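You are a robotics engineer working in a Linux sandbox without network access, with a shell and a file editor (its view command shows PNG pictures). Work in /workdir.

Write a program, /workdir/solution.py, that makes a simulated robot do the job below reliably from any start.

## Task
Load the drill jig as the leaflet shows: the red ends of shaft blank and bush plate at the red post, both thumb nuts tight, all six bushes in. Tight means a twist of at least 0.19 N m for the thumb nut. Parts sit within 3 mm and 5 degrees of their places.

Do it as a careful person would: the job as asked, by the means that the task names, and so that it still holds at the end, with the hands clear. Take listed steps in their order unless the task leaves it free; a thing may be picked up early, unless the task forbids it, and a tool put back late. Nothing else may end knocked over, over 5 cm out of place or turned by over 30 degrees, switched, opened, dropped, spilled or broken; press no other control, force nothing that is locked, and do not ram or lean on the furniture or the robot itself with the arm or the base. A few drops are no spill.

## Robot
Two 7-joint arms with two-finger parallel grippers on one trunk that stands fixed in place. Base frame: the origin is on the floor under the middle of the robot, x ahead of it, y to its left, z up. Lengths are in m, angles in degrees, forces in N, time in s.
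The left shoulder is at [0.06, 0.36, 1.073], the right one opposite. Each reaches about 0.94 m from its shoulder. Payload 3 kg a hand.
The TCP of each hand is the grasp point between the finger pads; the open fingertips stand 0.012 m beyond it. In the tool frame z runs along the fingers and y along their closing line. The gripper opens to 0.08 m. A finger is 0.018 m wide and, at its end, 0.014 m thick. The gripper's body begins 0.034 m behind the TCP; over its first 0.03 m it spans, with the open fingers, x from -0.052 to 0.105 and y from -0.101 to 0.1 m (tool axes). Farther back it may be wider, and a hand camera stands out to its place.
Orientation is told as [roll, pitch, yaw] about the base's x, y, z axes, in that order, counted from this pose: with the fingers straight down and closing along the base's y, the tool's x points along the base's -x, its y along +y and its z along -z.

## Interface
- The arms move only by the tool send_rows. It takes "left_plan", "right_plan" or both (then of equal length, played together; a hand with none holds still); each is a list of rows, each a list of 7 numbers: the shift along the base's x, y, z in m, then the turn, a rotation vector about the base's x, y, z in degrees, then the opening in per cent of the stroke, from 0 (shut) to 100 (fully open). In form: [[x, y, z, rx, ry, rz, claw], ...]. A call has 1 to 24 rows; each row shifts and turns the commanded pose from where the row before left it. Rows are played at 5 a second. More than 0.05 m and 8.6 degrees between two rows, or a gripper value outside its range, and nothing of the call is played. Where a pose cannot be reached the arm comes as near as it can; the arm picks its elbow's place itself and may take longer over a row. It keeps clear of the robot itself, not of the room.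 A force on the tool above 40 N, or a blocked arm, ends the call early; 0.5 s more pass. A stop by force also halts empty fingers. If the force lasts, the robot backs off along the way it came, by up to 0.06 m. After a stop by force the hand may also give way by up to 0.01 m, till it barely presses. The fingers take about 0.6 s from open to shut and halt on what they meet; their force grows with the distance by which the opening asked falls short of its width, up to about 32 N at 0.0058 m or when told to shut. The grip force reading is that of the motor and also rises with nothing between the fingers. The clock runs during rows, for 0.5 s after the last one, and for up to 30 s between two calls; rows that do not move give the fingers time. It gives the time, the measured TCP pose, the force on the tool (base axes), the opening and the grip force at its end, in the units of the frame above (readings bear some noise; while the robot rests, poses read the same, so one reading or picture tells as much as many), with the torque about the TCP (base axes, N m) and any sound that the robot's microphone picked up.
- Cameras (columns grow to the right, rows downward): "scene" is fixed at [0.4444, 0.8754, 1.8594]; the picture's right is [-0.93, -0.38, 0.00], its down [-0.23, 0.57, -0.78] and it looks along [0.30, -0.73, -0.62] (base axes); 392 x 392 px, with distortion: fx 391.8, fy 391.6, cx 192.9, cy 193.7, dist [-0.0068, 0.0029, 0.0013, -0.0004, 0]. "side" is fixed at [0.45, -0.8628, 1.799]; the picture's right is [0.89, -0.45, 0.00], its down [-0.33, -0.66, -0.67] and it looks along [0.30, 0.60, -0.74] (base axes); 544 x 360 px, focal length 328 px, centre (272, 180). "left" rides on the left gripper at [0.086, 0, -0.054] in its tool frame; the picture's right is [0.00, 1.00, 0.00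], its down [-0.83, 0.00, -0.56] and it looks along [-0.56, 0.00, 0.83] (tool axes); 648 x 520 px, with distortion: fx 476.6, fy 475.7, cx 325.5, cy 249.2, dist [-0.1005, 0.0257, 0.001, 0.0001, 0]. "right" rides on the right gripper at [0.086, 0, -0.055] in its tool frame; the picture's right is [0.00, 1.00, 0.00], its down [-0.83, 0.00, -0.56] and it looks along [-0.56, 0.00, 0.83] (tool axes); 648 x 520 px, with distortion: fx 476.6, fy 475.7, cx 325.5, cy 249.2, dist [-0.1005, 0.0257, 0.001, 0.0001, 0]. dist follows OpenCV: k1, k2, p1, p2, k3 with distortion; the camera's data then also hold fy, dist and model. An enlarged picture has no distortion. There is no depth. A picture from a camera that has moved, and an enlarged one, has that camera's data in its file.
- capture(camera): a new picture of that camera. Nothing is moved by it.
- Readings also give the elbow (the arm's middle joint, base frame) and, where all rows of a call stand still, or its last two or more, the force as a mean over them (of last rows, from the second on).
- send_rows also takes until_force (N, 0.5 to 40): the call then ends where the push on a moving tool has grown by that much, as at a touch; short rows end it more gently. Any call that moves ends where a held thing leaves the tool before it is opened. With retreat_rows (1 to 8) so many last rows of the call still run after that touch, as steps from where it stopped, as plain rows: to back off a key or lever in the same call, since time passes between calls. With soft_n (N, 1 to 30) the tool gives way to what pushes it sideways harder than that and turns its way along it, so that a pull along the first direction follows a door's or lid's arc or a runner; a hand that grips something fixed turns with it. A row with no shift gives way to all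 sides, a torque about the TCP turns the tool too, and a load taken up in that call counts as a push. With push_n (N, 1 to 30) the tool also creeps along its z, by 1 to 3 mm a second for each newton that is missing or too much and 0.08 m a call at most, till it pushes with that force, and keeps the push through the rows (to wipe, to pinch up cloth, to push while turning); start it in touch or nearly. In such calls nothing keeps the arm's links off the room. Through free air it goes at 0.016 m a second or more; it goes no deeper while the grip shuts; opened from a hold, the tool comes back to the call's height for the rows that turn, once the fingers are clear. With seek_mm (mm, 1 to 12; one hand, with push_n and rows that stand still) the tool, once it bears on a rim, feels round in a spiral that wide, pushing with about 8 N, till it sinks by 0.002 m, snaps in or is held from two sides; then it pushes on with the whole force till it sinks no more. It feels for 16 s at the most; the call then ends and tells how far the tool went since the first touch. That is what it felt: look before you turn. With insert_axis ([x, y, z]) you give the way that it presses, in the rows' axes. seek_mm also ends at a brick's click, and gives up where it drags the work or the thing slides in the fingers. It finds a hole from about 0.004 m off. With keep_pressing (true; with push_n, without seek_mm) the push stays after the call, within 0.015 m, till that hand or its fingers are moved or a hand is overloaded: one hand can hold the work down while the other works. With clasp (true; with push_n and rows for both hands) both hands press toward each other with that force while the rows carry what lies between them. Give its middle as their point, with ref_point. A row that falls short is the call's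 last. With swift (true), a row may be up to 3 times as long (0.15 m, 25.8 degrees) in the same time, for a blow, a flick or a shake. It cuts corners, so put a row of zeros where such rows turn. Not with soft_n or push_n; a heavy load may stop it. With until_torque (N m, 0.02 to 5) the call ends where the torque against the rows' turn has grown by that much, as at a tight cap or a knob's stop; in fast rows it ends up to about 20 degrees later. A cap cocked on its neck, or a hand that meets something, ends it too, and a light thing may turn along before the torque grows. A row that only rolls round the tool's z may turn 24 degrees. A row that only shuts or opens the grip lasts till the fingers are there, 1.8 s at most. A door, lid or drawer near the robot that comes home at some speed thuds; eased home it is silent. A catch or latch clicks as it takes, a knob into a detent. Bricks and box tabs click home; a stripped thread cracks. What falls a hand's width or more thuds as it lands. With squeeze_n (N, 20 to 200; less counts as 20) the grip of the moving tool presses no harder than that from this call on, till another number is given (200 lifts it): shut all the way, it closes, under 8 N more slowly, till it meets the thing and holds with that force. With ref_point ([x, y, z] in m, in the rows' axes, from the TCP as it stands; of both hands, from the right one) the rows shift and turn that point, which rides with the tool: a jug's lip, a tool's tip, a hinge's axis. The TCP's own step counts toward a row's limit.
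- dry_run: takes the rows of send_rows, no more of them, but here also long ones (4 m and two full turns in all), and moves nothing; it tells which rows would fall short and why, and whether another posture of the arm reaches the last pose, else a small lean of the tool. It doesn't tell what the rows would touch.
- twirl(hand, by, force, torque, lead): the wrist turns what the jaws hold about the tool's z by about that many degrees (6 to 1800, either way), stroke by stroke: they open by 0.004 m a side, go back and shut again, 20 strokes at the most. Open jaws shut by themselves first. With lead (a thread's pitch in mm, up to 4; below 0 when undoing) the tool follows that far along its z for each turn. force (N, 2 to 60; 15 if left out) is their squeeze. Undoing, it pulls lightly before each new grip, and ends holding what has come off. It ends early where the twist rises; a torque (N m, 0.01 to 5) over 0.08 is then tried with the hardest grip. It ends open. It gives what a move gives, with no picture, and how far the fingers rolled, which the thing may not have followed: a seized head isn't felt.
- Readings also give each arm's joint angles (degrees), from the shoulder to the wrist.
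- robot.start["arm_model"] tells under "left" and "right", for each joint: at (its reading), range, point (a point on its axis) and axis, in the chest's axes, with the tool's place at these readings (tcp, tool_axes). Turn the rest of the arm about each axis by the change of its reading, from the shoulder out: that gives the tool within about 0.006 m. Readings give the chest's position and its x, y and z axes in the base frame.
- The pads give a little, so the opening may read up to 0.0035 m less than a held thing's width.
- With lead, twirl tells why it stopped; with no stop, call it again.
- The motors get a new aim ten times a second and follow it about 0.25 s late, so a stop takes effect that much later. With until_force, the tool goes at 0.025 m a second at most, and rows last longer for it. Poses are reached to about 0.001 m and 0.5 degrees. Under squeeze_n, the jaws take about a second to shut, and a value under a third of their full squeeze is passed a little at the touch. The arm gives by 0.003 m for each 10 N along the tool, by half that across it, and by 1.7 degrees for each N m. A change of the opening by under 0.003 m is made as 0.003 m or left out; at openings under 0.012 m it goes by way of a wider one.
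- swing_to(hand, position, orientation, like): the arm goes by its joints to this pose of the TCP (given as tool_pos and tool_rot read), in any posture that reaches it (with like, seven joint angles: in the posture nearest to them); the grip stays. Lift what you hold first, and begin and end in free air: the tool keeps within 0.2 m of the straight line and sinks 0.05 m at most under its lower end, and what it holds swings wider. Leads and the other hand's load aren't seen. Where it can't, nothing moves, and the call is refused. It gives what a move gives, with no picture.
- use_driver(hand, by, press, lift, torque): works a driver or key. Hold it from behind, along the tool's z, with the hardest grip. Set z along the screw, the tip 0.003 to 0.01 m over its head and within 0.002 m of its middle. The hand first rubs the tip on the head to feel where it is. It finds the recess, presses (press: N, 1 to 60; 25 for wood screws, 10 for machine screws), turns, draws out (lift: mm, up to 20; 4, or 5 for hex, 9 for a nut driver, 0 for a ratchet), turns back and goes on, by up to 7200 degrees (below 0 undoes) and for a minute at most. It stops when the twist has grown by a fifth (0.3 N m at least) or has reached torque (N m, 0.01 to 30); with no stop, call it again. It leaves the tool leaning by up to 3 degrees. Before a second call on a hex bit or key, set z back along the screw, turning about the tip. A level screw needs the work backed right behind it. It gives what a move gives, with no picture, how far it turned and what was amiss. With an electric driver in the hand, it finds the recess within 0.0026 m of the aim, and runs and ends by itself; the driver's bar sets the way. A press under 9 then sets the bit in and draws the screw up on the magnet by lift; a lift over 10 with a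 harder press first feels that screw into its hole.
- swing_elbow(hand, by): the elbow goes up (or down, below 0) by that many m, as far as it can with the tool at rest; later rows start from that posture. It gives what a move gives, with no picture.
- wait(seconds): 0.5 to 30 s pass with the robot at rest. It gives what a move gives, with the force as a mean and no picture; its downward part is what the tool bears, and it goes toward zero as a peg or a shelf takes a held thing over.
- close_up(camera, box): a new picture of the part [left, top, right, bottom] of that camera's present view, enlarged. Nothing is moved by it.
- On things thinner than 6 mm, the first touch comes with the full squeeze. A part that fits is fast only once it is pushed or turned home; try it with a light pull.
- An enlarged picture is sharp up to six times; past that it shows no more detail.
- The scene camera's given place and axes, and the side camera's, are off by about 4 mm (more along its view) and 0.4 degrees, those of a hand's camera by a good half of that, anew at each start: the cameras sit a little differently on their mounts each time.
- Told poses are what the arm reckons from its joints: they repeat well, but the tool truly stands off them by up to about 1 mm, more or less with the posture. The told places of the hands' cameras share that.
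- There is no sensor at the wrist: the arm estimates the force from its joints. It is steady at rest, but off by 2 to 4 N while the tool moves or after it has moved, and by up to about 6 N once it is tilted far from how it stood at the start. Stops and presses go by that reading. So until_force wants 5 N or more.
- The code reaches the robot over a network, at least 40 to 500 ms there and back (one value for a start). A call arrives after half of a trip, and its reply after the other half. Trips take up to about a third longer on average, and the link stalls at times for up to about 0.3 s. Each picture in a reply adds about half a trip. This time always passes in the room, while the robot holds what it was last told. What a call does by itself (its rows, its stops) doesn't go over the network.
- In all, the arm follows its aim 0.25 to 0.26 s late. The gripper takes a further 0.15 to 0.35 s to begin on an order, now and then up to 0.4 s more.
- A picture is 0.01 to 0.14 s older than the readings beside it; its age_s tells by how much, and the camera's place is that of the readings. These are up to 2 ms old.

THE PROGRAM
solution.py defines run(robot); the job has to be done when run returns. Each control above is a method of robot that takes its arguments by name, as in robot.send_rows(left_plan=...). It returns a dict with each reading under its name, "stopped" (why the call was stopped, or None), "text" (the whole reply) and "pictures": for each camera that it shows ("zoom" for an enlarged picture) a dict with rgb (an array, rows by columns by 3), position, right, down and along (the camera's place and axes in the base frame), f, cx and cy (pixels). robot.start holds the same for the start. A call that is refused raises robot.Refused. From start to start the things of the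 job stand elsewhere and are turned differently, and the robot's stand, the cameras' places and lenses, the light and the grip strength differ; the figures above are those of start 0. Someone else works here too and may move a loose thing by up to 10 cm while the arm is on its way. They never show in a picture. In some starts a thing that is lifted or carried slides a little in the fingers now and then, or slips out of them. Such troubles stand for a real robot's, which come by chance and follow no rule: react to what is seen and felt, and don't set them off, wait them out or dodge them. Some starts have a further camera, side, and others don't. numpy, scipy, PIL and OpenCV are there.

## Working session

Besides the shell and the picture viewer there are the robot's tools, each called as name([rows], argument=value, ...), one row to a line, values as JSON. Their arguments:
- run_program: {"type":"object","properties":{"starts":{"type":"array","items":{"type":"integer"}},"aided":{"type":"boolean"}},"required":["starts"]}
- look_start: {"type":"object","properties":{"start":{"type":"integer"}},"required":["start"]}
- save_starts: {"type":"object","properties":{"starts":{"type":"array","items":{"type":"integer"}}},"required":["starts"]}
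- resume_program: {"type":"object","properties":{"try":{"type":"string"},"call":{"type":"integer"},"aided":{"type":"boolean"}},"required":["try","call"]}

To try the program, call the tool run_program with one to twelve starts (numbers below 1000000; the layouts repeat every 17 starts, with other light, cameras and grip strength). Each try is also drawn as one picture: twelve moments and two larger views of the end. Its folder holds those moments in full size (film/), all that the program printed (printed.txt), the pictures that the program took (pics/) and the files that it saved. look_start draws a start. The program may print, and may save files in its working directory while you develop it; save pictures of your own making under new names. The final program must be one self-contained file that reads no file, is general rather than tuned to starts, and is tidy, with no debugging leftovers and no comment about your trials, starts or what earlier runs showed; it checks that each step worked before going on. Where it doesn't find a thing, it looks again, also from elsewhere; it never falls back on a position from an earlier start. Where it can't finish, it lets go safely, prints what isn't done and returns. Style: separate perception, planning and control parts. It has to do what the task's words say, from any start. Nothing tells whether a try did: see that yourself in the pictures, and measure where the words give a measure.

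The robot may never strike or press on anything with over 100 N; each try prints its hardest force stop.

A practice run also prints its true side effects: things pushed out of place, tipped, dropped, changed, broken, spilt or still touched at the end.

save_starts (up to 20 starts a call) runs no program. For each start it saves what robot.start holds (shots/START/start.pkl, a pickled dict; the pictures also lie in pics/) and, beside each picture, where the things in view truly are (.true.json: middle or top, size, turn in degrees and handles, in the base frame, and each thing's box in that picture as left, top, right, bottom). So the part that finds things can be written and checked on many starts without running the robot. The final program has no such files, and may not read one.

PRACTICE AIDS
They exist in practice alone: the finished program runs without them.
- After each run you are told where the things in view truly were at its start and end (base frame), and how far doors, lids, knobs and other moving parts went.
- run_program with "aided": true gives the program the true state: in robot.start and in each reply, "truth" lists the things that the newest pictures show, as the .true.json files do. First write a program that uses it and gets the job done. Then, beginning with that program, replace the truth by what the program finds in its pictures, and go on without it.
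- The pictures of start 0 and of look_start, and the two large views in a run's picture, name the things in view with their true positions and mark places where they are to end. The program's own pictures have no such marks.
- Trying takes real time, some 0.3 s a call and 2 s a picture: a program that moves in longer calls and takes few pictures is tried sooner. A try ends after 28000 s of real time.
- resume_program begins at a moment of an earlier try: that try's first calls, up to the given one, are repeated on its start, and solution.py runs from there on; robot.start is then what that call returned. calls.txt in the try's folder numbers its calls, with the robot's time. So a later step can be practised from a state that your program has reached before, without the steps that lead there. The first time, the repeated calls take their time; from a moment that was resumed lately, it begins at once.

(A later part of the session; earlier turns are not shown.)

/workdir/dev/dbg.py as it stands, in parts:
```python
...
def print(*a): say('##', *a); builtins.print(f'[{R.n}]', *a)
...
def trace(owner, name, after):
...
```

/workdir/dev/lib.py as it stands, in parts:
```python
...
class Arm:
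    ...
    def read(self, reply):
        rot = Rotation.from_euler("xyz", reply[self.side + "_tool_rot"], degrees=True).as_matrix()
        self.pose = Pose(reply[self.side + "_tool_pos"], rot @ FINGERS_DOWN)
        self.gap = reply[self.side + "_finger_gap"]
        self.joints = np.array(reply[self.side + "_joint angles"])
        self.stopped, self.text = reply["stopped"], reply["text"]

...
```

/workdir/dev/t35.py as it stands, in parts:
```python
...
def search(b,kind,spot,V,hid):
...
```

run_program(starts=[34,36,39,40,41,43], aided=true)

```text
start 34: the program ran to its end; ended at 1258 s after 459 calls; force stops 0; side effects: none; picture: runs/022_start34/film.png
truly, at the start (base frame, m): vee block middle [0.543, -0.489, 0.815], turned -9.0 degrees; vee block middle [0.632, -0.508, 0.815], turned -13.0 degrees; shaft blank middle [0.474, -0.23, 0.819], turned 90.0 degrees; bush plate middle [0.541, -0.267, 0.806], turned -85.0 degrees; drill bush middle [0.534, 0.01, 0.815], turned -90.0 degrees; drill bush middle [0.489, -0.054, 0.81], turned 127.0 degrees; drill bush middle [0.609, 0.091, 0.81], turned 49.0 degrees; drill bush middle [0.57, -0.026, 0.815], turned -90.0 degrees; drill bush middle [0.662, -0.019, 0.81], turned 115.0 degrees; drill bush middle [0.697, -0.104, 0.81], turned 103.0 degrees; thumb nut middle [0.444, -0.015, 0.807], turned 16.0 degrees; thumb nut middle [0.467, -0.472, 0.807], turned -99.0 degrees; yellow plug middle [0.55, 0.126, 0.806], turned 180.0 degrees; blue plug middle [0.521, 0.121, 0.806], turned 180.0 degrees; red plug middle [0.494, 0.126, 0.806], turned 0.0 degrees; reject crate middle [0.82, -0.09, 0.837], turned -90.0 degrees
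truly, at the end (base frame, m): vee block middle [0.622, -0.284, 0.825], turned 90.0 degrees; vee block middle [0.622, -0.168, 0.825], turned -90.0 degrees; shaft blank middle [0.622, -0.229, 0.838], turned -90.0 degrees; bush plate middle [0.622, -0.23, 0.849], turned -90.0 degrees; drill bush middle [0.622, -0.155, 0.855], turned -121.0 degrees; drill bush middle [0.622, -0.182, 0.855], turned 157.0 degrees; drill bush middle [0.622, -0.302, 0.855], turned 55.0 degrees; drill bush middle [0.622, -0.21, 0.855], turned -154.0 degrees; drill bush middle [0.622, -0.236, 0.855], turned -170.0 degrees; drill bush middle [0.623, -0.263, 0.855], turned 14.0 degrees; thumb nut middle [0.622, -0.096, 0.862], turned -12.0 degrees; thumb nut middle [0.622, -0.364, 0.862], turned -147.0 degrees; idle roller middle [0.771, -0.41, 0.85], turned to 0.0 degrees (shut 0.0, open 360.0); driven roller middle [0.798, -0.41, 0.85], turned to 0.0 degrees (shut 0.0, open 360.0); reject crate middle [0.82, -0.09, 0.837], turned -90.0 degrees
truly, parts that move: power key of the roller stand slides from 0 (shut) to 2 (open) mm: -0 at the start, -0 to -0 on the way, -0 at the end; idle roller turns from 0 (shut) to 360 (open) degrees: 0 at the start, 0 to 0 on the way, 0 at the end; driven roller turns from 0 (shut) to 360 (open) degrees: 0 at the start, 0 to 0 on the way, 0 at the end; digital scale tare button slides from 0 (shut) to 2 (open) mm: -0 at the start, -0 to -0 on the way, -0 at the end; right bench drawer slides from 0 (shut) to 340 (open) mm: 0 at the start, 0 to 0 on the way, 0 at the end
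[90] Setback: the vee block slipped out of the fingers.
[111] Setback: the vee block slipped out of the fingers.
[128] Setback: the vee block slipped out of the fingers.
[195] Setback: the thumb nut slipped out of the fingers.
[341] Setback: the drill bush slipped out of the fingers.
[386] Setback: the drill bush slipped out of the fingers.
[407] Setback: the drill bush slipped out of the fingers.
[459] The jig is loaded.

start 36: the program ran to its end; ended at 1452 s after 582 calls; force stops 0; side effects: none; picture: runs/022_start36/film.png
truly, at the start (base frame, m): vee block middle [0.63, -0.249, 0.815], turned -38.0 degrees; vee block middle [0.493, -0.458, 0.815], turned -156.0 degrees; shaft blank middle [0.424, -0.23, 0.819], turned 90.0 degrees; bush plate middle [0.491, -0.249, 0.806], turned -92.0 degrees; drill bush middle [0.484, 0.01, 0.815], turned -90.0 degrees; drill bush middle [0.52, 0.01, 0.815], turned -105.0 degrees; drill bush middle [0.569, 0.06, 0.81], turned 78.0 degrees; drill bush middle [0.609, -0.055, 0.81], turned -173.0 degrees; drill bush middle [0.609, 0.072, 0.81], turned -6.0 degrees; drill bush middle [0.608, 0.009, 0.81], turned -156.0 degrees; thumb nut middle [0.412, -0.013, 0.807], turned 71.0 degrees; thumb nut middle [0.4, -0.47, 0.807], turned -44.0 degrees; yellow plug middle [0.5, 0.126, 0.806], turned -180.0 degrees; blue plug middle [0.471, 0.121, 0.806], turned -180.0 degrees; red plug middle [0.444, 0.126, 0.806], turned 0.0 degrees; green plug middle [0.413, 0.121, 0.806], turned -180.0 degrees
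truly, at the end (base frame, m): vee block middle [0.572, -0.284, 0.825], turned -90.0 degrees; vee block middle [0.572, -0.168, 0.825], turned -90.0 degrees; shaft blank middle [0.572, -0.229, 0.838], turned -90.0 degrees; bush plate middle [0.572, -0.23, 0.849], turned -90.0 degrees; drill bush middle [0.572, -0.209, 0.855], turned 26.0 degrees; drill bush middle [0.573, -0.155, 0.855], turned -86.0 degrees; drill bush middle [0.573, -0.302, 0.855], turned 88.0 degrees; drill bush middle [0.573, -0.235, 0.855], turned -103.0 degrees; drill bush middle [0.573, -0.263, 0.855], turned -6.0 degrees; drill bush middle [0.572, -0.181, 0.855], turned -86.0 degrees; thumb nut middle [0.572, -0.364, 0.862], turned 43.0 degrees; thumb nut middle [0.572, -0.096, 0.862], turned -83.0 degrees; idle roller middle [0.722, -0.41, 0.85], turned to 0.0 degrees (shut 0.0, open 360.0); power key of the roller stand middle [0.692, -0.41, 0.821], slid to -0.0 (shut 0.0, open 0.002); driven roller middle [0.748, -0.41, 0.85], turned to 0.0 degrees (shut 0.0, open 360.0); reject crate middle [0.77, -0.09, 0.837], turned -90.0 degrees
truly, parts that move: power key of the roller stand slides from 0 (shut) to 2 (open) mm: -0 at the start, -0 to -0 on the way, -0 at the end; idle roller turns from 0 (shut) to 360 (open) degrees: 0 at the start, 0 to 0 on the way, 0 at the end; driven roller turns from 0 (shut) to 360 (open) degrees: 0 at the start, 0 to 0 on the way, 0 at the end
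[124] Setback: the shaft blank slipped out of the fingers.
[198] Setback: the bush plate slipped out of the fingers.
[244] Setback: the bush plate slipped out of the fingers.
[367] Setback: the drill bush slipped out of the fingers.
[409] Setback: the drill bush slipped out of the fingers.
[460] Setback: the drill bush slipped out of the fingers.
[582] The jig is loaded.

start 39: the program ran to its end; ended at 1472 s after 541 calls; force stops 0; side effects: none; picture: runs/022_start39/film.png
truly, at the start (base frame, m): vee block middle [0.565, -0.524, 0.815], turned 77.0 degrees; vee block middle [0.492, -0.547, 0.815], turned 76.0 degrees; shaft blank middle [0.474, -0.28, 0.819], turned 90.0 degrees; bush plate middle [0.531, -0.3, 0.806], turned -92.0 degrees; drill bush middle [0.467, -0.043, 0.81], turned 22.0 degrees; drill bush middle [0.486, -0.003, 0.81], turned 150.0 degrees; drill bush middle [0.669, 0.04, 0.81], turned 143.0 degrees; drill bush middle [0.689, -0.072, 0.81], turned -145.0 degrees; drill bush middle [0.628, 0.022, 0.81], turned -51.0 degrees; drill bush middle [0.688, -0.211, 0.81], turned -61.0 degrees; thumb nut middle [0.489, -0.116, 0.807], turned 158.0 degrees; thumb nut middle [0.445, -0.493, 0.807], turned 20.0 degrees; yellow plug middle [0.55, 0.076, 0.806], turned -180.0 degrees; blue plug middle [0.521, 0.071, 0.806], turned -180.0 degrees; red plug middle [0.494, 0.076, 0.806], turned 0.0 degrees; green plug middle [0.463, 0.071, 0.806], turned -180.0 degrees
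truly, at the end (base frame, m): vee block middle [0.622, -0.334, 0.825], turned 90.0 degrees; vee block middle [0.622, -0.218, 0.825], turned 90.0 degrees; shaft blank middle [0.622, -0.28, 0.838], turned -90.0 degrees; bush plate middle [0.622, -0.28, 0.849], turned -90.0 degrees; drill bush middle [0.622, -0.232, 0.855], turned 42.0 degrees; drill bush middle [0.622, -0.286, 0.855], turned 140.0 degrees; drill bush middle [0.622, -0.313, 0.855], turned -102.0 degrees; drill bush middle [0.622, -0.259, 0.855], turned -36.0 degrees; drill bush middle [0.622, -0.205, 0.855], turned -102.0 degrees; drill bush middle [0.622, -0.353, 0.855], turned 39.0 degrees; thumb nut middle [0.622, -0.146, 0.862], turned 130.0 degrees; thumb nut middle [0.622, -0.414, 0.862], turned -10.0 degrees; idle roller middle [0.772, -0.46, 0.85], turned to 0.0 degrees (shut 0.0, open 360.0); power key of the roller stand middle [0.742, -0.46, 0.821], slid to -0.0 (shut 0.0, open 0.002); driven roller middle [0.798, -0.46, 0.85], turned to 0.0 degrees (shut 0.0, open 360.0); reject crate middle [0.82, -0.14, 0.837], turned -90.0 degrees
truly, parts that move: idle roller turns from 0 (shut) to 360 (open) degrees: 0 at the start, 0 to 0 on the way, 0 at the end; power key of the roller stand slides from 0 (shut) to 2 (open) mm: -0 at the start, -0 to -0 on the way, -0 at the end; driven roller turns from 0 (shut) to 360 (open) degrees: 0 at the start, 0 to 0 on the way, 0 at the end; right bench drawer slides from 0 (shut) to 340 (open) mm: 0 at the start, 0 to 0 on the way, 0 at the end
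[87] Setback: the vee block slipped out of the fingers.
[123] Setback: the vee block slipped out of the fingers.
[188] Setback: the thumb nut slipped out of the fingers.
[230] Setback: the hand has no room at the thumb nut.
[265] Setback: the hand has no room at the thumb nut.
[306] Setback: the thumb nut slipped out of the fingers.
[366] Setback: the drill bush slipped out of the fingers.
[435] Setback: the drill bush slipped out of the fingers.
[459] Setback: the drill bush slipped out of the fingers.
[541] The jig is loaded.

start 40: the program ran to its end; ended at 1756 s after 710 calls; force stops 0; side effects: none; picture: runs/022_start40/film.png
truly, at the start (base frame, m): vee block middle [0.648, -0.43, 0.815], turned -8.0 degrees; vee block middle [0.696, -0.302, 0.815], turned 169.0 degrees; shaft blank middle [0.474, -0.23, 0.819], turned 90.0 degrees; bush plate middle [0.545, -0.211, 0.806], turned -86.0 degrees; drill bush middle [0.466, -0.058, 0.81], turned -96.0 degrees; drill bush middle [0.534, -0.026, 0.815], turned -90.0 degrees; drill bush middle [0.611, -0.057, 0.81], turned -114.0 degrees; drill bush middle [0.551, 0.073, 0.81], turned 171.0 degrees; drill bush middle [0.674, -0.021, 0.81], turned 23.0 degrees; drill bush middle [0.59, 0.104, 0.81], turned -119.0 degrees; thumb nut middle [0.468, -0.008, 0.807], turned -88.0 degrees; thumb nut middle [0.522, -0.503, 0.807], turned -64.0 degrees; yellow plug middle [0.55, 0.126, 0.806], turned -180.0 degrees; blue plug middle [0.521, 0.121, 0.806], turned -180.0 degrees; red plug middle [0.494, 0.126, 0.806], turned 0.0 degrees; green plug middle [0.463, 0.121, 0.806], turned -180.0 degrees
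truly, at the end (base frame, m): vee block middle [0.622, -0.168, 0.825], turned -90.0 degrees; vee block middle [0.622, -0.284, 0.825], turned 90.0 degrees; shaft blank middle [0.622, -0.229, 0.838], turned -90.0 degrees; bush plate middle [0.622, -0.23, 0.849], turned -90.0 degrees; drill bush middle [0.622, -0.263, 0.855], turned -86.0 degrees; drill bush middle [0.622, -0.155, 0.855], turned -86.0 degrees; drill bush middle [0.622, -0.181, 0.855], turned -114.0 degrees; drill bush middle [0.622, -0.302, 0.855], turned -176.0 degrees; drill bush middle [0.622, -0.208, 0.855], turned -57.0 degrees; drill bush middle [0.622, -0.236, 0.855], turned -47.0 degrees; thumb nut middle [0.622, -0.096, 0.862], turned -108.0 degrees; thumb nut middle [0.622, -0.364, 0.862], turned -101.0 degrees; idle roller middle [0.772, -0.41, 0.85], turned to 0.0 degrees (shut 0.0, open 360.0); power key of the roller stand middle [0.742, -0.41, 0.821], slid to -0.0 (shut 0.0, open 0.002); driven roller middle [0.798, -0.41, 0.85], turned to 0.0 degrees (shut 0.0, open 360.0); reject crate middle [0.82, -0.09, 0.837], turned -90.0 degrees
truly, parts that move: power key of the roller stand slides from 0 (shut) to 2 (open) mm: -0 at the start, -0 to -0 on the way, -0 at the end; idle roller turns from 0 (shut) to 360 (open) degrees: 0 at the start, 0 to 0 on the way, 0 at the end; driven roller turns from 0 (shut) to 360 (open) degrees: 0 at the start, 0 to 0 on the way, 0 at the end; right bench drawer slides from 0 (shut) to 340 (open) mm: 0 at the start, 0 to 0 on the way, 0 at the end
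[81] Setback: the vee block is no longer there.
[137] Setback: the vee block slipped out of the fingers.
[178] Setback: the shaft blank slipped out of the fingers.
[219] Setback: the shaft blank slipped out of the fingers.
[475] Setback: the drill bush slipped out of the fingers.
[493] Setback: the drill bush slipped out of the fingers.
[555] Setback: the drill bush slipped out of the fingers.
[626] Setback: the drill bush slipped out of the fingers.
[710] The jig is loaded.

start 41: the program ran to its end; ended at 1918 s after 466 calls; force stops 0; side effects: none; picture: runs/022_start41/film.png
truly, at the start (base frame, m): vee block middle [0.724, -0.485, 0.815], turned -48.0 degrees; vee block middle [0.573, -0.493, 0.815], turned 161.0 degrees; shaft blank middle [0.524, -0.23, 0.819], turned 90.0 degrees; bush plate middle [0.583, -0.208, 0.806], turned -102.0 degrees; drill bush middle [0.65, -0.062, 0.81], turned 0.0 degrees; drill bush middle [0.513, 0.024, 0.81], turned -6.0 degrees; drill bush middle [0.734, -0.054, 0.81], turned -77.0 degrees; drill bush middle [0.649, 0.114, 0.81], turned -38.0 degrees; drill bush middle [0.732, -0.008, 0.81], turned 23.0 degrees; drill bush middle [0.715, 0.056, 0.81], turned -47.0 degrees; thumb nut middle [0.512, -0.025, 0.807], turned -93.0 degrees; thumb nut middle [0.521, -0.405, 0.807], turned 98.0 degrees; blue plug middle [0.571, 0.121, 0.806], turned -180.0 degrees; red plug middle [0.544, 0.126, 0.806], turned 0.0 degrees; yellow plug middle [0.6, 0.126, 0.806], turned -180.0 degrees; green plug middle [0.513, 0.121, 0.806], turned -180.0 degrees
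truly, at the end (base frame, m): vee block middle [0.672, -0.284, 0.825], turned -90.0 degrees; vee block middle [0.672, -0.168, 0.825], turned 90.0 degrees; shaft blank middle [0.672, -0.231, 0.838], turned -90.0 degrees; bush plate middle [0.672, -0.23, 0.849], turned -90.0 degrees; drill bush middle [0.672, -0.236, 0.855], turned -26.0 degrees; drill bush middle [0.672, -0.182, 0.855], turned 14.0 degrees; drill bush middle [0.672, -0.264, 0.855], turned 23.0 degrees; drill bush middle [0.672, -0.21, 0.855], turned 26.0 degrees; drill bush middle [0.672, -0.303, 0.855], turned 113.0 degrees; drill bush middle [0.672, -0.156, 0.855], turned -47.0 degrees; thumb nut middle [0.672, -0.096, 0.862], turned -112.0 degrees; thumb nut middle [0.672, -0.364, 0.862], turned 73.0 degrees; idle roller middle [0.822, -0.41, 0.85], turned to 0.0 degrees (shut 0.0, open 360.0); power key of the roller stand middle [0.792, -0.41, 0.821], slid to -0.0 (shut 0.0, open 0.002); driven roller middle [0.848, -0.41, 0.85], turned to 0.0 degrees (shut 0.0, open 360.0); reject crate middle [0.87, -0.09, 0.837], turned -90.0 degrees
truly, parts that move: idle roller turns from 0 (shut) to 360 (open) degrees: 0 at the start, 0 to 0 on the way, 0 at the end; power key of the roller stand slides from 0 (shut) to 2 (open) mm: -0 at the start, -0 to -0 on the way, -0 at the end; driven roller turns from 0 (shut) to 360 (open) degrees: 0 at the start, 0 to 0 on the way, 0 at the end; digital scale tare button slides from 0 (shut) to 2 (open) mm: -0 at the start, -0 to -0 on the way, -0 at the end; right bench drawer slides from 0 (shut) to 340 (open) mm: 0 at the start, 0 to 0 on the way, 0 at the end
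[100] Setback: the vee block slipped out of the fingers.
[122] Setback: the vee block slipped out of the fingers.
[140] Setback: the shaft blank slipped out of the fingers.
[466] Not done: a thumb nut is not tight; a thumb nut is not tight.

start 43: the program ran to its end; ended at 1440 s after 567 calls; force stops 0; side effects: none; picture: runs/022_start43/film.png
truly, at the start (base frame, m): vee block middle [0.434, -0.458, 0.815], turned -174.0 degrees; vee block middle [0.495, -0.473, 0.815], turned -172.0 degrees; shaft blank middle [0.424, -0.28, 0.819], turned 90.0 degrees; bush plate middle [0.498, -0.267, 0.806], turned -87.0 degrees; drill bush middle [0.463, 0.02, 0.81], turned -153.0 degrees; drill bush middle [0.484, -0.076, 0.815], turned -90.0 degrees; drill bush middle [0.647, -0.081, 0.81], turned -69.0 degrees; drill bush middle [0.612, 0.023, 0.81], turned -45.0 degrees; drill bush middle [0.418, -0.058, 0.81], turned 150.0 degrees; drill bush middle [0.634, -0.028, 0.81], turned 66.0 degrees; thumb nut middle [0.414, -0.011, 0.807], turned -49.0 degrees; thumb nut middle [0.387, -0.446, 0.807], turned -3.0 degrees; yellow plug middle [0.5, 0.076, 0.806], turned 180.0 degrees; blue plug middle [0.471, 0.071, 0.806], turned 180.0 degrees; red plug middle [0.444, 0.076, 0.806], turned 0.0 degrees; reject crate middle [0.77, -0.14, 0.837], turned -90.0 degrees
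truly, at the end (base frame, m): vee block middle [0.572, -0.218, 0.825], turned -90.0 degrees; vee block middle [0.572, -0.334, 0.825], turned -90.0 degrees; shaft blank middle [0.572, -0.279, 0.838], turned -90.0 degrees; bush plate middle [0.572, -0.28, 0.849], turned -90.0 degrees; drill bush middle [0.572, -0.259, 0.855], turned 147.0 degrees; drill bush middle [0.572, -0.205, 0.855], turned -90.0 degrees; drill bush middle [0.572, -0.232, 0.855], turned -159.0 degrees; drill bush middle [0.572, -0.286, 0.855], turned -105.0 degrees; drill bush middle [0.572, -0.352, 0.855], turned 140.0 degrees; drill bush middle [0.572, -0.313, 0.855], turned -24.0 degrees; thumb nut middle [0.572, -0.146, 0.862], turned -76.0 degrees; thumb nut middle [0.572, -0.414, 0.862], turned -40.0 degrees; idle roller middle [0.721, -0.46, 0.85], turned to 0.0 degrees (shut 0.0, open 360.0); power key of the roller stand middle [0.692, -0.46, 0.821], slid to -0.0 (shut 0.0, open 0.002); driven roller middle [0.748, -0.46, 0.85], turned to 0.0 degrees (shut 0.0, open 360.0); reject crate middle [0.77, -0.14, 0.837], turned -90.0 degrees
truly, parts that move: idle roller turns from 0 (shut) to 360 (open) degrees: 0 at the start, 0 to 0 on the way, 0 at the end; power key of the roller stand slides from 0 (shut) to 2 (open) mm: -0 at the start, -0 to -0 on the way, -0 at the end; driven roller turns from 0 (shut) to 360 (open) degrees: 0 at the start, 0 to 0 on the way, 0 at the end; digital scale tare button slides from 0 (shut) to 2 (open) mm: -0 at the start, -0 to -0 on the way, -0 at the end; right bench drawer slides from 0 (shut) to 340 (open) mm: 0 at the start, 0 to 0 on the way, 0 at the end
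[85] Setback: the vee block slipped out of the fingers.
[175] Setback: the shaft blank slipped out of the fingers.
[237] Setback: the bush plate slipped out of the fingers.
[284] Setback: the bush plate slipped out of the fingers.
[330] Setback: the thumb nut slipped out of the fingers.
[514] Setback: the drill bush slipped out of the fingers.
[567] The jig is loaded.
```

```bash
cd /workdir/runs; grep -n "twirl\|twist\|screw_down" 022_start41/trace.txt | cut -c1-260 | head -24; grep -h "twirl\|twist\|screw_down" 018_start7/trace.txt 019_start7/trace.txt | cut -c1-230 | head -8
```

```text
62:[234 p72 549s] twirl {'hand': 'right', 'by': 1500, 'force': 40, 'torque': 0.3, 'lead': 1.25} fingers rolled: 1060.0 | strokes: 7 z 874.5
63:[240 p72 617s] twirl {'hand': 'right', 'by': 1500, 'force': 40, 'torque': 0.3, 'lead': 1.25} fingers rolled: 900.0 | strokes: 6 z 870.1
64:[246 p72 700s] twirl {'hand': 'right', 'by': 1500, 'force': 40, 'torque': 0.3, 'lead': 1.25} fingers rolled: 733.0 | strokes: 8 z 871.6
65:[249 p72 775s] twirl {'hand': 'right', 'by': 1500, 'force': 40, 'torque': 0.3, 'lead': 1.25} fingers rolled: 784.0 | strokes: 8 z 872.8
66:[253 p72 841s] twirl {'hand': 'right', 'by': 1500, 'force': 40, 'torque': 0.3, 'lead': 1.25} fingers rolled: 940.0 | strokes: 6 z 872.7
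67:[256 p72 910s] twirl {'hand': 'right', 'by': 1500, 'force': 40, 'torque': 0.3, 'lead': 1.25} fingers rolled: 742.0 | strokes: 6 z 873.2
68:[261 p72 974s] twirl {'hand': 'right', 'by': 1500, 'force': 40, 'torque': 0.3, 'lead': 1.25} fingers rolled: 760.0 | strokes: 5 z 873.0
69:[265 p72 1044s] twirl {'hand': 'right', 'by': 1500, 'force': 40, 'torque': 0.3, 'lead': 1.25} fingers rolled: 900.0 | strokes: 6 z 873.1
70:[270 p72 1050s] screw_down False 
79:[293 p76 1150s] twirl {'hand': 'right', 'by': 1500, 'force': 40, 'torque': 0.3, 'lead': 1.25} fingers rolled: 1050.0 | strokes: 7 z 874.3
80:[295 p76 1214s] twirl {'hand': 'right', 'by': 1500, 'force': 40, 'torque': 0.3, 'lead': 1.25} fingers rolled: 900.0 | strokes: 6 z 869.8
81:[297 p76 1278s] twirl {'hand': 'right', 'by': 1500, 'force': 40, 'torque': 0.3, 'lead': 1.25} fingers rolled: 650.0 | strokes: 6 z 872.0
82:[300 p76 1340s] twirl {'hand': 'right', 'by': 1500, 'force': 40, 'torque': 0.3, 'lead': 1.25} fingers rolled: 850.0 | strokes: 7 z 872.2
83:[303 p76 1410s] twirl {'hand': 'right', 'by': 1500, 'force': 40, 'torque': 0.3, 'lead': 1.25} fingers rolled: 900.0 | strokes: 6 z 872.8
84:[308 p76 1480s] twirl {'hand': 'right', 'by': 1500, 'force': 40, 'torque': 0.3, 'lead': 1.25} fingers rolled: 900.0 | strokes: 6 z 871.6
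85:[310 p76 1556s] twirl {'hand': 'right', 'by': 1500, 'force': 40, 'torque': 0.3, 'lead': 1.25} fingers rolled: 779.0 | strokes: 7 z 872.9
86:[313 p76 1619s] twirl {'hand': 'right', 'by': 1500, 'force': 40, 'torque': 0.3, 'lead': 1.25} fingers rolled: 850.0 | strokes: 6 z 872.6
87:[317 p76 1624s] screw_down False 
[187 p55 438s] twirl {'hand': 'right', 'by': 1500, 'force': 40, 'torque': 0.3, 'lead': 1.25} fingers rolled: 1060.0 | strokes: 7 z 872.9
[193 p55 507s] twirl {'hand': 'right', 'by': 1500, 'force': 40, 'torque': 0.3, 'lead': 1.25} fingers rolled: 900.0 | strokes: 6 z 870.0
[195 p55 543s] twirl {'hand': 'right', 'by': 1500, 'force': 40, 'torque': 0.3, 'lead': 1.25} fingers rolled: 209.0 | strokes: 4 | stopped: the twist at the wrist rose to the torque asked for z 869.4
[203 p55 557s] twist (-100, 5) {} -> -100 gap 24.8 
[211 p55 570s] twist (-24, 2) {'until_torque': 0.25} -> -1 gap 25.2 
[218 p55 578s] twist (-24, 2) {'until_torque': 0.25} -> -2 gap 25.2 
[243 p59 685s] twirl {'hand': 'right', 'by': 1500, 'force': 40, 'torque': 0.3, 'lead': 1.25} fingers rolled: 1060.0 | strokes: 7 z 873.3
[246 p59 750s] twirl {'hand': 'right', 'by': 1500, 'force': 40, 'torque': 0.3, 'lead': 1.25} fingers rolled: 900.0 | strokes: 6 z 869.9
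```

```bash
cd /workdir/dev && cat > drops.py <<'E'
import re,sys,glob
for f in sorted(glob.glob(f'/workdir/runs/{int(sys.argv[1]):03d}_start{sys.argv[2] if len(sys.argv)>2 else "*"}/trace.txt')):
    L=open(f).read().split('\n'); print(f.split('/')[-2], L[-2][-30:])
    for i,l in enumerate(L):
        if '## Setback' in l:
            d=[x for x in L[max(0,i-3):i] if 'DROP' in x]; out=l.split(']')[0][1:]+' '+l.split('Setback: the ')[-1][:26]
            if d: out+=' @'+' '.join(v.split('.')[0] for v in d[0].split('[')[2].split(']')[0].split())
            n=s=0
            for x in L[i+1:]:
                if '## Setback' in x: break
                if 'remap' in x: s+=1
                if 'recognise' in x:
                    m=re.search(r'-> \w+ \w+ \[([^\]]*)\] up (\S+) s(\S+) (?:err \[([^\]]*)\])?.*col (\S+)',x)
                    if m: out+=f" | sv{s} x{n} [{' '.join(v.split('.')[0] for v in m[1].split())}] up{m[2]} s{m[3]} e{max(abs(float(v)) for v in (m[4] or '0').split())} c{m[5]}"
                    else: n+=1
                if 'PLAN' in x: out+=' :: '+re.search(r':: (\S+)',x)[1]+(' aside' if 'seat None' in x else ''); break
            print('  ',out)
E
python3 drops.py 22
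```

```text
022_start34 [459 p106 1258s] end, cpu 86
   90 p38 210s vee block slipped out of t @632 -508 925 | sv0 x0 [630 -508 815] up1.00 s0.96 e0.5 c0.96 :: c0.3
   111 p43 248s vee block slipped out of t @621 -283 870 | sv0 x0 [622 -283 825] up1.00 s0.93 e0.6 c0.92 :: c4.7
   128 p47 285s vee block slipped out of t @622 -167 882 | sv0 x0 [622 -167 825] up1.00 s0.97 e0.5 c0.96 :: c4.0
   195 p60 408s thumb nut slipped out of t @622 -363 914 | sv0 x0 [622 -363 870] up1.00 s0.98 e0.4 c0.87 :: c1.0
   341 p80 1008s drill bush slipped out of  @621 -235 916 | sv0 x0 [622 -236 855] up1.00 s0.96 e0.8 c0.83 :: c0.8
   386 p90 1096s drill bush slipped out of  @696 -103 875 | sv0 x0 [698 -104 809] up1.00 s0.97 e1.0 c0.83 :: c2.3
   407 p94 1141s drill bush slipped out of  @622 -263 916 | sv0 x0 [622 -266 861] up0.72 s0.94 e0.6 c0.93 :: c4.1
022_start36 [582 p156 1452s] end, cpu 268
   124 p45 254s shaft blank slipped out of @564 -228 922 | sv1 x0 [555 -221 830] up0.98 s0.49 e1.6 c0.87 :: c2.4
   198 p67 407s bush plate slipped out of  @573 -229 897 | sv1 x0 [573 -229 862] up1.00 s0.70 e1.0 c0.49 :: c0.1
   244 p83 508s bush plate slipped out of  @572 -229 884 | sv1 x0 [573 -229 849] up1.00 s0.66 e1.3 c0.47 :: c0.5
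   367 p107 1059s drill bush slipped out of  @573 -155 905 | sv0 x0 [568 -153 862] up0.71 s0.94 e1.0 c0.89 :: c1.8
   409 p115 1130s drill bush slipped out of  @564 -187 923 | sv1 x1 [504 -143 808] up0.00 s0.89 e0.7 c0.86 :: c10.8 aside
   460 p134 1258s drill bush slipped out of  @479 -107 864 | sv0 x0 [480 -107 808] up0.36 s0.89 e1.3 c0.82 :: c7.5
022_start39 [541 p142 1472s] end, cpu 254
   87 p39 233s vee block slipped out of t @621 -333 883 | sv0 x0 [626 -338 831] up1.00 s0.96 e0.7 c0.97 :: c0.1
   123 p48 312s vee block slipped out of t @622 -218 871 | sv0 x0 [622 -218 825] up1.00 s0.98 e0.5 c0.97 :: c6.0
   188 p60 418s thumb nut slipped out of t @489 -115 923 | sv0 x0 [490 -115 808] up-1.00 s0.86 e1.0 c0.61 :: c0.5
   230 p66 673s hand has no room at the th | sv1 x0 [490 -115 808] up-1.00 s0.84 e1.1 c0.61
   265 p81 752s hand has no room at the th | sv1 x0 [490 -114 808] up1.00 s0.79 e1.3 c0.63 :: c0.5
   306 p98 849s thumb nut slipped out of t @490 -115 874 | sv0 x0 [490 -115 807] up1.00 s0.83 e0.9 c0.55 :: c0.7
   366 p107 1125s drill bush slipped out of  @622 -205 905 | sv0 x0 [622 -205 856] up1.00 s0.92 e1.2 c0.83 :: c2.4
   435 p121 1277s drill bush slipped out of  @621 -232 917 | sv0 x0 [623 -236 861] up0.72 s0.94 e0.8 c0.86 :: c5.4
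   459 p126 1328s drill bush slipped out of  @621 -314 905 | sv0 x0 [622 -313 856] up1.00 s0.87 e1.0 c0.83 :: c0.7
022_start40 [710 p204 1756s] end, cpu 278
   81 p38 171s vee block is no longer the | sv1 x2 [628 -502 815] up1.00 s0.99 e0.3 c0.92 :: c8.5
   137 p59 310s vee block slipped out of t @621 -283 881 | sv0 x0 [622 -283 825] up1.00 s0.98 e0.6 c0.84 :: c4.7
   178 p67 378s shaft blank slipped out of @490 -233 921 | sv1 x0 [480 -232 817] up0.99 s0.70 e0.4 c0.86 :: c4.9
   219 p82 474s shaft blank slipped out of @530 -229 922 | sv1 x0 [504 -222 814] up0.99 s0.58 e0.7 c0.83 :: c6.6
   475 p128 1283s drill bush slipped out of  @621 -208 892 | sv0 x0 [622 -207 855] up1.00 s0.97 e0.4 c0.85 :: c0.9
   493 p132 1318s drill bush slipped out of  @621 -263 916 | sv1 x1 [622 -295 855] up0.99 s0.77 e9.8 c0.82 :: c1.3
   555 p154 1434s drill bush slipped out of  @621 -301 900 | sv1 x2 [495 -307 807] up0.00 s0.90 e0.7 c0.94 :: c15.0 aside
   626 p179 1599s drill bush slipped out of  | sv1 x1 [507 -461 808] up0.00 s0.88 e0.6 c0.86 :: c11.8
022_start41 [466 p101 1918s] end, cpu 82
   100 p39 238s vee block slipped out of t @671 -282 869 | sv0 x0 [672 -283 824] up1.00 s0.94 e1.0 c0.96 :: c4.6
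   122 p44 279s vee block slipped out of t @671 -167 870 | sv0 x0 [672 -167 825] up1.00 s0.97 e1.0 c0.96 :: c5.0
   140 p48 310s shaft blank slipped out of @534 -229 921 | sv1 x0 [524 -230 819] up1.00 s0.66 e0.5 c0.84 :: c5.5
022_start43 [567 p155 1440s] end, cpu 190
   85 p37 163s vee block slipped out of t @571 -333 899 | sv1 x1 [594 -351 831] up1.00 s0.97 e0.8 c0.90 :: c0.1
   175 p64 360s shaft blank slipped out of @423 -280 885 | sv1 x0 [424 -280 819] up1.00 s0.75 e0.5 c0.82 :: c3.6
   237 p83 495s bush plate slipped out of  @497 -267 923 | sv1 x0 [498 -267 806] up1.00 s0.95 e0.8 c0.58 :: c4.3
   284 p99 611s bush plate slipped out of  @572 -280 913 | sv1 x0 [572 -280 849] up1.00 s0.88 e0.9 c0.53 :: c0.5
   330 p115 692s thumb nut slipped out of t @571 -414 913 | sv0 x0 [572 -414 870] up1.00 s0.97 e0.5 c0.82 :: c1.0
   514 p145 1351s drill bush slipped out of  @635 -28 877 | sv0 x0 [635 -28 810] up1.00 s0.89 e1.5 c0.92 :: c0.5
```

```bash
cd /workdir && ls && ls dev && wc -l src/*.py && cat src/70_hand.py
```

```text
build.py
dev
pics
runs
shots
solution.py
src
src_v19
src_v20
start0
a.txt
b.txt
bench17.pkl
bench18.pkl
bench19.pkl
bench20.pkl
bench21.pkl
bench22.pkl
bench23.pkl
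bench24.pkl
bench25.pkl
bench26.pkl
bench27.pkl
bench28.pkl
bench29.pkl
bench30.pkl
bench31.pkl
bench32.pkl
bench33.pkl
cal.pkl
calls.py
data.py
dbg.py
drop.py
drops.py
ed.py
exp1.py
exp2.py
exp3.py
exp4.py
exp5.py
exp6.py
exp_base.py
geo.py
hm.py
jumps.py
lib.py
lib0.py
lint.py
m1.py
m2.py
m3.pkl
m3.py
m4.py
m5.py
m6.py
mont.py
ov.py
ov0.png
ov1.png
ov2.png
ov2.py
ov3.png
p1.py
p2.py
p3.py
pp.py
q.py
replay.py
smoke.py
st.py
st_19_4_164.pkl
st_19_4_214.pkl
st_20_11_122.pkl
st_20_13_128.pkl
st_20_13_213.pkl
st_20_3_319.pkl
st_20_3_336.pkl
st_20_4_140.pkl
state.py
sup.py
t.png
t1.png
t2.png
t30.py
t31.py
t32.py
t33.py
t34.py
t35.py
t36.py
tr.py
tr.sh
util.py
v1.py
v10.py
v11.py
v12.py
v13.py
v14.py
v15.py
v2.py
v3.py
v4.py
v5.py
v6.py
v7.py
v8.py
v9.py
  110 src/00_head.py
  232 src/10_shapes.py
  226 src/20_view.py
  245 src/30_survey.py
  199 src/40_bench.py
  412 src/50_plan.py
  110 src/60_arm.py
  225 src/70_hand.py
  215 src/80_job.py
 1974 total
# ======================================================================================
# Control: the working hand
# ======================================================================================

HOVER = 45 * MM
TOUCH_FORCE = 8.0
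NUT_TORQUE = 0.3


class Setback(Exception):
    """An attempt has failed; the job may try again."""


@dataclass(eq=False)
class Load:
    """What the hand holds: the thing, its pose in the tool's axes, and the opening that it gave."""
    thing: Thing
    transfer: Transfer
    hold: Pose
    gap: float


class Hand:
    """The right hand: it goes about among the things on the bench, looks at them, takes and sets them."""

    def __init__(self, robot):
        self.robot, self.arm = robot, Arm(robot, "right")
        self.camera = Camera(robot.capture(camera="right")["pictures"]["right"], self.arm.pose)
        self.bench, self.load = None, None

    def planner(self, thing=None):
        return Planner(self.bench, self.arm.reach, thing)

    # ---- going about and looking

    def look(self, points=None):
        """A view from where the hand stands, enlarged round the points if there are any."""
        if points is None:
            picture = self.robot.capture(camera="right")["pictures"]["right"]
        else:
            box = self.camera.box_round(self.arm.pose, points)
            picture = self.robot.close_up(camera="right", box=box)["pictures"]["zoom"]
        return View(picture, self.camera, self.arm.pose.pos, self.arm.gap)

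    def look_round(self, kind, pose, room=12 * MM):
        """A view of a thing that should be about here."""
        size = kind.size + room
        return self.look(pose(kind.middle) + size * np.vstack([np.eye(3), -np.eye(3)]) if size < 0.1 else None)

    def height_to_travel(self, goal):
        if self.bench is None:
            return 0.0
        skins = [HAND_BODY, finger_skin(self.arm.gap), finger_skin(self.arm.opening)]
        if self.load:
            skins.append(self.load.hold(self.load.thing.kind.skin[::5]))
        path = self.arm.reach.between(self.arm.aim, goal, np.linspace(0, 1, 50))
        return self.planner(self.load and self.load.thing).safe_height(path, np.vstack(skins))

    def travel(self, goal):
        """Go to a pose in free air, up and over whatever stands between."""
        arm = self.arm
        for _ in range(3):
            height = self.height_to_travel(goal)
            legs = [pose.shifted((height - pose.pos[2]) * Z) for pose in (arm.aim, goal) if pose.pos[2] < height]
            if arm.aim.pos[2] < height <= goal.pos[2] or goal.pos[2] >= height:
                legs = legs[:1]
            arrived = arm.move(*legs, goal, speed=0.12 if self.load else 0.2)
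            self.check_load()
            if not arrived:
                raise Setback("the hand met something on its way")
            if arm.is_at(goal):
                return
        raise Setback("the arm can't reach there")

    def go_to_see(self, point, yaw, tilt, distance):
        """Bring the camera to bear on a point; False if that can't be done."""
        pose = self.arm.reach.view_of(self.camera, point, yaw, tilt, distance)
        try:
            if pose:
                self.travel(pose)
        except Setback:
            return False
        return bool(pose)

    def rise(self, height=HOVER):
        self.arm.move(self.arm.aim.shifted(height * Z), speed=0.06)
        self.check_load()

    def views_of(self, kind, pose, yaw=0.0):
        """Close views of a thing, from above and aslant."""
        if kind in SMALL_KINDS:
            spots = [(kind.middle, 34), (kind.middle, 0)]
        else:
            spots = [(kind.middle + 0.08 * X, 25), (kind.middle - 0.08 * X, 5)]
        return [self.look_round(kind, pose, 16 * MM) for point, tilt in spots if self.go_to_see(pose(point), yaw, tilt, 0.2)]

    # ---- taking

    def find_again(self, thing, transfer):
        """Hover over a thing and measure it from there. Gives its pose and the views of it."""
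        kind, hidden = thing.kind, self.bench.hidden_by_others(thing)
        hover = transfer.pick.shifted(HOVER * transfer.way_up)
        self.travel(hover)
        for look in (lambda: [self.look_round(kind, transfer.source)], lambda: self.views_of(kind, transfer.source)):
            views = look()
            seen = fit_thing(kind, views, transfer.source, slack=(3, 3, 0.4, 0, 0, 4), hidden=hidden)
            if seen.support > LEAST_SUPPORT:
                break
        else:
            raise Setback(f"the {kind.name} is no longer there")
        thing.pose = seen.pose
        if norm((seen.middle - transfer.source(kind.middle))[:2]) > 3 * MM or angle_apart(seen.pose, transfer.source) > 6:
            raise Setback(f"the {kind.name} has shifted")
        if not self.arm.is_at(hover):
            self.travel(hover)
        return views

    def take(self, thing, transfer):
        """Grip a thing as planned, and lift it."""
        arm, kind, grip = self.arm, thing.kind, transfer.grip
        arm.opening = grip.gap(transfer.room)
        views = self.find_again(thing, transfer)
        pick = thing.pose @ grip.tool
        near = pick.shifted(24 * MM * transfer.way_up)
        if arm.feel_down(near, TOUCH_FORCE) and arm.settle_at(near):
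            arm.feel_down(pick, TOUCH_FORCE)
        if arm.pose.pos[2] > pick.pos[2] + 1.5 * MM:
            raise Setback(f"the hand met something over the {kind.name}")
        views.append(self.look_round(kind, thing.pose))
        seen = fit_thing(kind, views, thing.pose, (2, 1.2, 0.8, 0.5), (1.5, 1.5, 1, 0, 0, 2), self.bench.hidden_by_others(thing))
        arm.set_gap(0.0)
        if not grip.least_gap < arm.gap < grip.width + 2.5 * MM:
            arm.set_gap(grip.gap(transfer.room))
            raise Setback(f"the fingers didn't close on the {kind.name}")
        self.load = Load(thing, transfer, between_pads(arm.pose.inverse() @ seen.pose, grip, kind), arm.gap)
        self.rise(30 * MM)

    def check_load(self):
        load = self.load
        if load and self.arm.gap < load.transfer.grip.least_gap:
            load.thing.pose, self.load = self.arm.pose @ load.hold, None
            raise Setback(f"the {load.thing.kind.name} slipped out of the fingers")

    def check_hold(self, view):
        """Correct the load's pose in the hand by what the view shows."""
        load = self.load
        hold = fit_held(load.thing.kind, view, load.hold)
        if hold is None:
            raise Setback(f"the {load.thing.kind.name} has slid too far in the fingers")
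        load.hold = hold

    # ---- setting down

    def let_go(self):
        load, self.load = self.load, None
        load.thing.pose = self.arm.pose @ load.hold
        self.arm.set_gap(load.transfer.grip.gap(ROOM_TO_LET_GO))

    def set_down(self, target):
        """Stand the load on the bench and leave it."""
        thing, goal = self.load.thing, target @ self.load.hold.inverse()
        self.travel(goal.shifted(20 * MM * Z))
        self.arm.feel_down(goal.shifted(-0.5 * MM * Z), 6.0, 0.012)
        self.check_load()
        self.let_go()
        thing.pose = target
        self.rise()

    def insert(self, step):
        """Bring the load into its seat, and keep hold of it. Gives the seat's pose as seen from there."""
        arm, load = self.arm, self.load
        target, short = load.transfer.target, load.transfer.short
        near_enough = min(3 * MM, (step.entry - short) / 2)
        for _ in range(3):
            over = (target @ load.hold.inverse()).shifted((step.entry + 15 * MM) * Z)
            if arm.is_at(over, 20 * MM, 10):
                arm.move(over, speed=0.05)
            else:
                self.travel(over)
            self.check_load()
            view = self.look()
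            self.check_hold(view)
            seen_target = self.bench.correction(view) @ target
            goal = (seen_target @ load.hold.inverse()).shifted(short * Z)
            if self.planner(load.thing).touches(goal, load.gap):
                raise Setback(f"the {step.kind.name} can't go in as it is held")
            arm.settle_at(goal.shifted((step.entry - short + 3 * MM) * Z))
            self.check_load()
            arm.feel_down(goal.shifted(-1.5 * MM * Z), min(step.push, 12), 0.01)
            if arm.pose.pos[2] > goal.pos[2] + 1.5 * MM:
                self.check_load()
                arm.seek_hole(step.push)
            self.check_load()
            if arm.pose.pos[2] < goal.pos[2] + near_enough:
                return seen_target
            self.rise(max(over.pos[2] - arm.pose.pos[2], 0))
        raise Setback(f"the {step.kind.name} doesn't go in")

    def screw_down(self, seat):
        """Run the held nut down its stud and tighten it; leaves the fingers open round it.

        Where the wrist feels the nut stop, the hardest grip twists on till the fingers slip.
        The nut counts as tight once it then takes the full torque without turning.
        """
        arm, load, self.load = self.arm, self.load, None
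        load.thing.pose, open_gap, twisted = seat, load.transfer.grip.gap(5 * MM), False
        for _ in range(8):
            rolled = arm.twirl(1500, NUT_TORQUE, THREAD_PITCH)
            tight = twisted and rolled is not None and rolled < 45
            if tight or arm.gap < NUT_RADIUS * 2:
                break
            twisted = rolled is not None
            if twisted:
                self.stand_round(seat, arm.reach.middle_yaw(arm.pose), 3.5 * MM)
                arm.twist(-100)
                arm.set_gap(open_gap)
            self.stand_round(seat, arm.reach.angles(arm.pose)[0], 6 * MM)
        arm.set_gap(open_gap)
        return tight

    def stand_round(self, seat, yaw, clearance):
        """Centre the open fingers on a stud, with their tips that far over the nut's seat."""
        self.arm.settle_at(Pose(seat.pos + (clearance + FINGER_REACH) * Z, hand_rot(yaw)), 0.5 * MM, 0.4)
```

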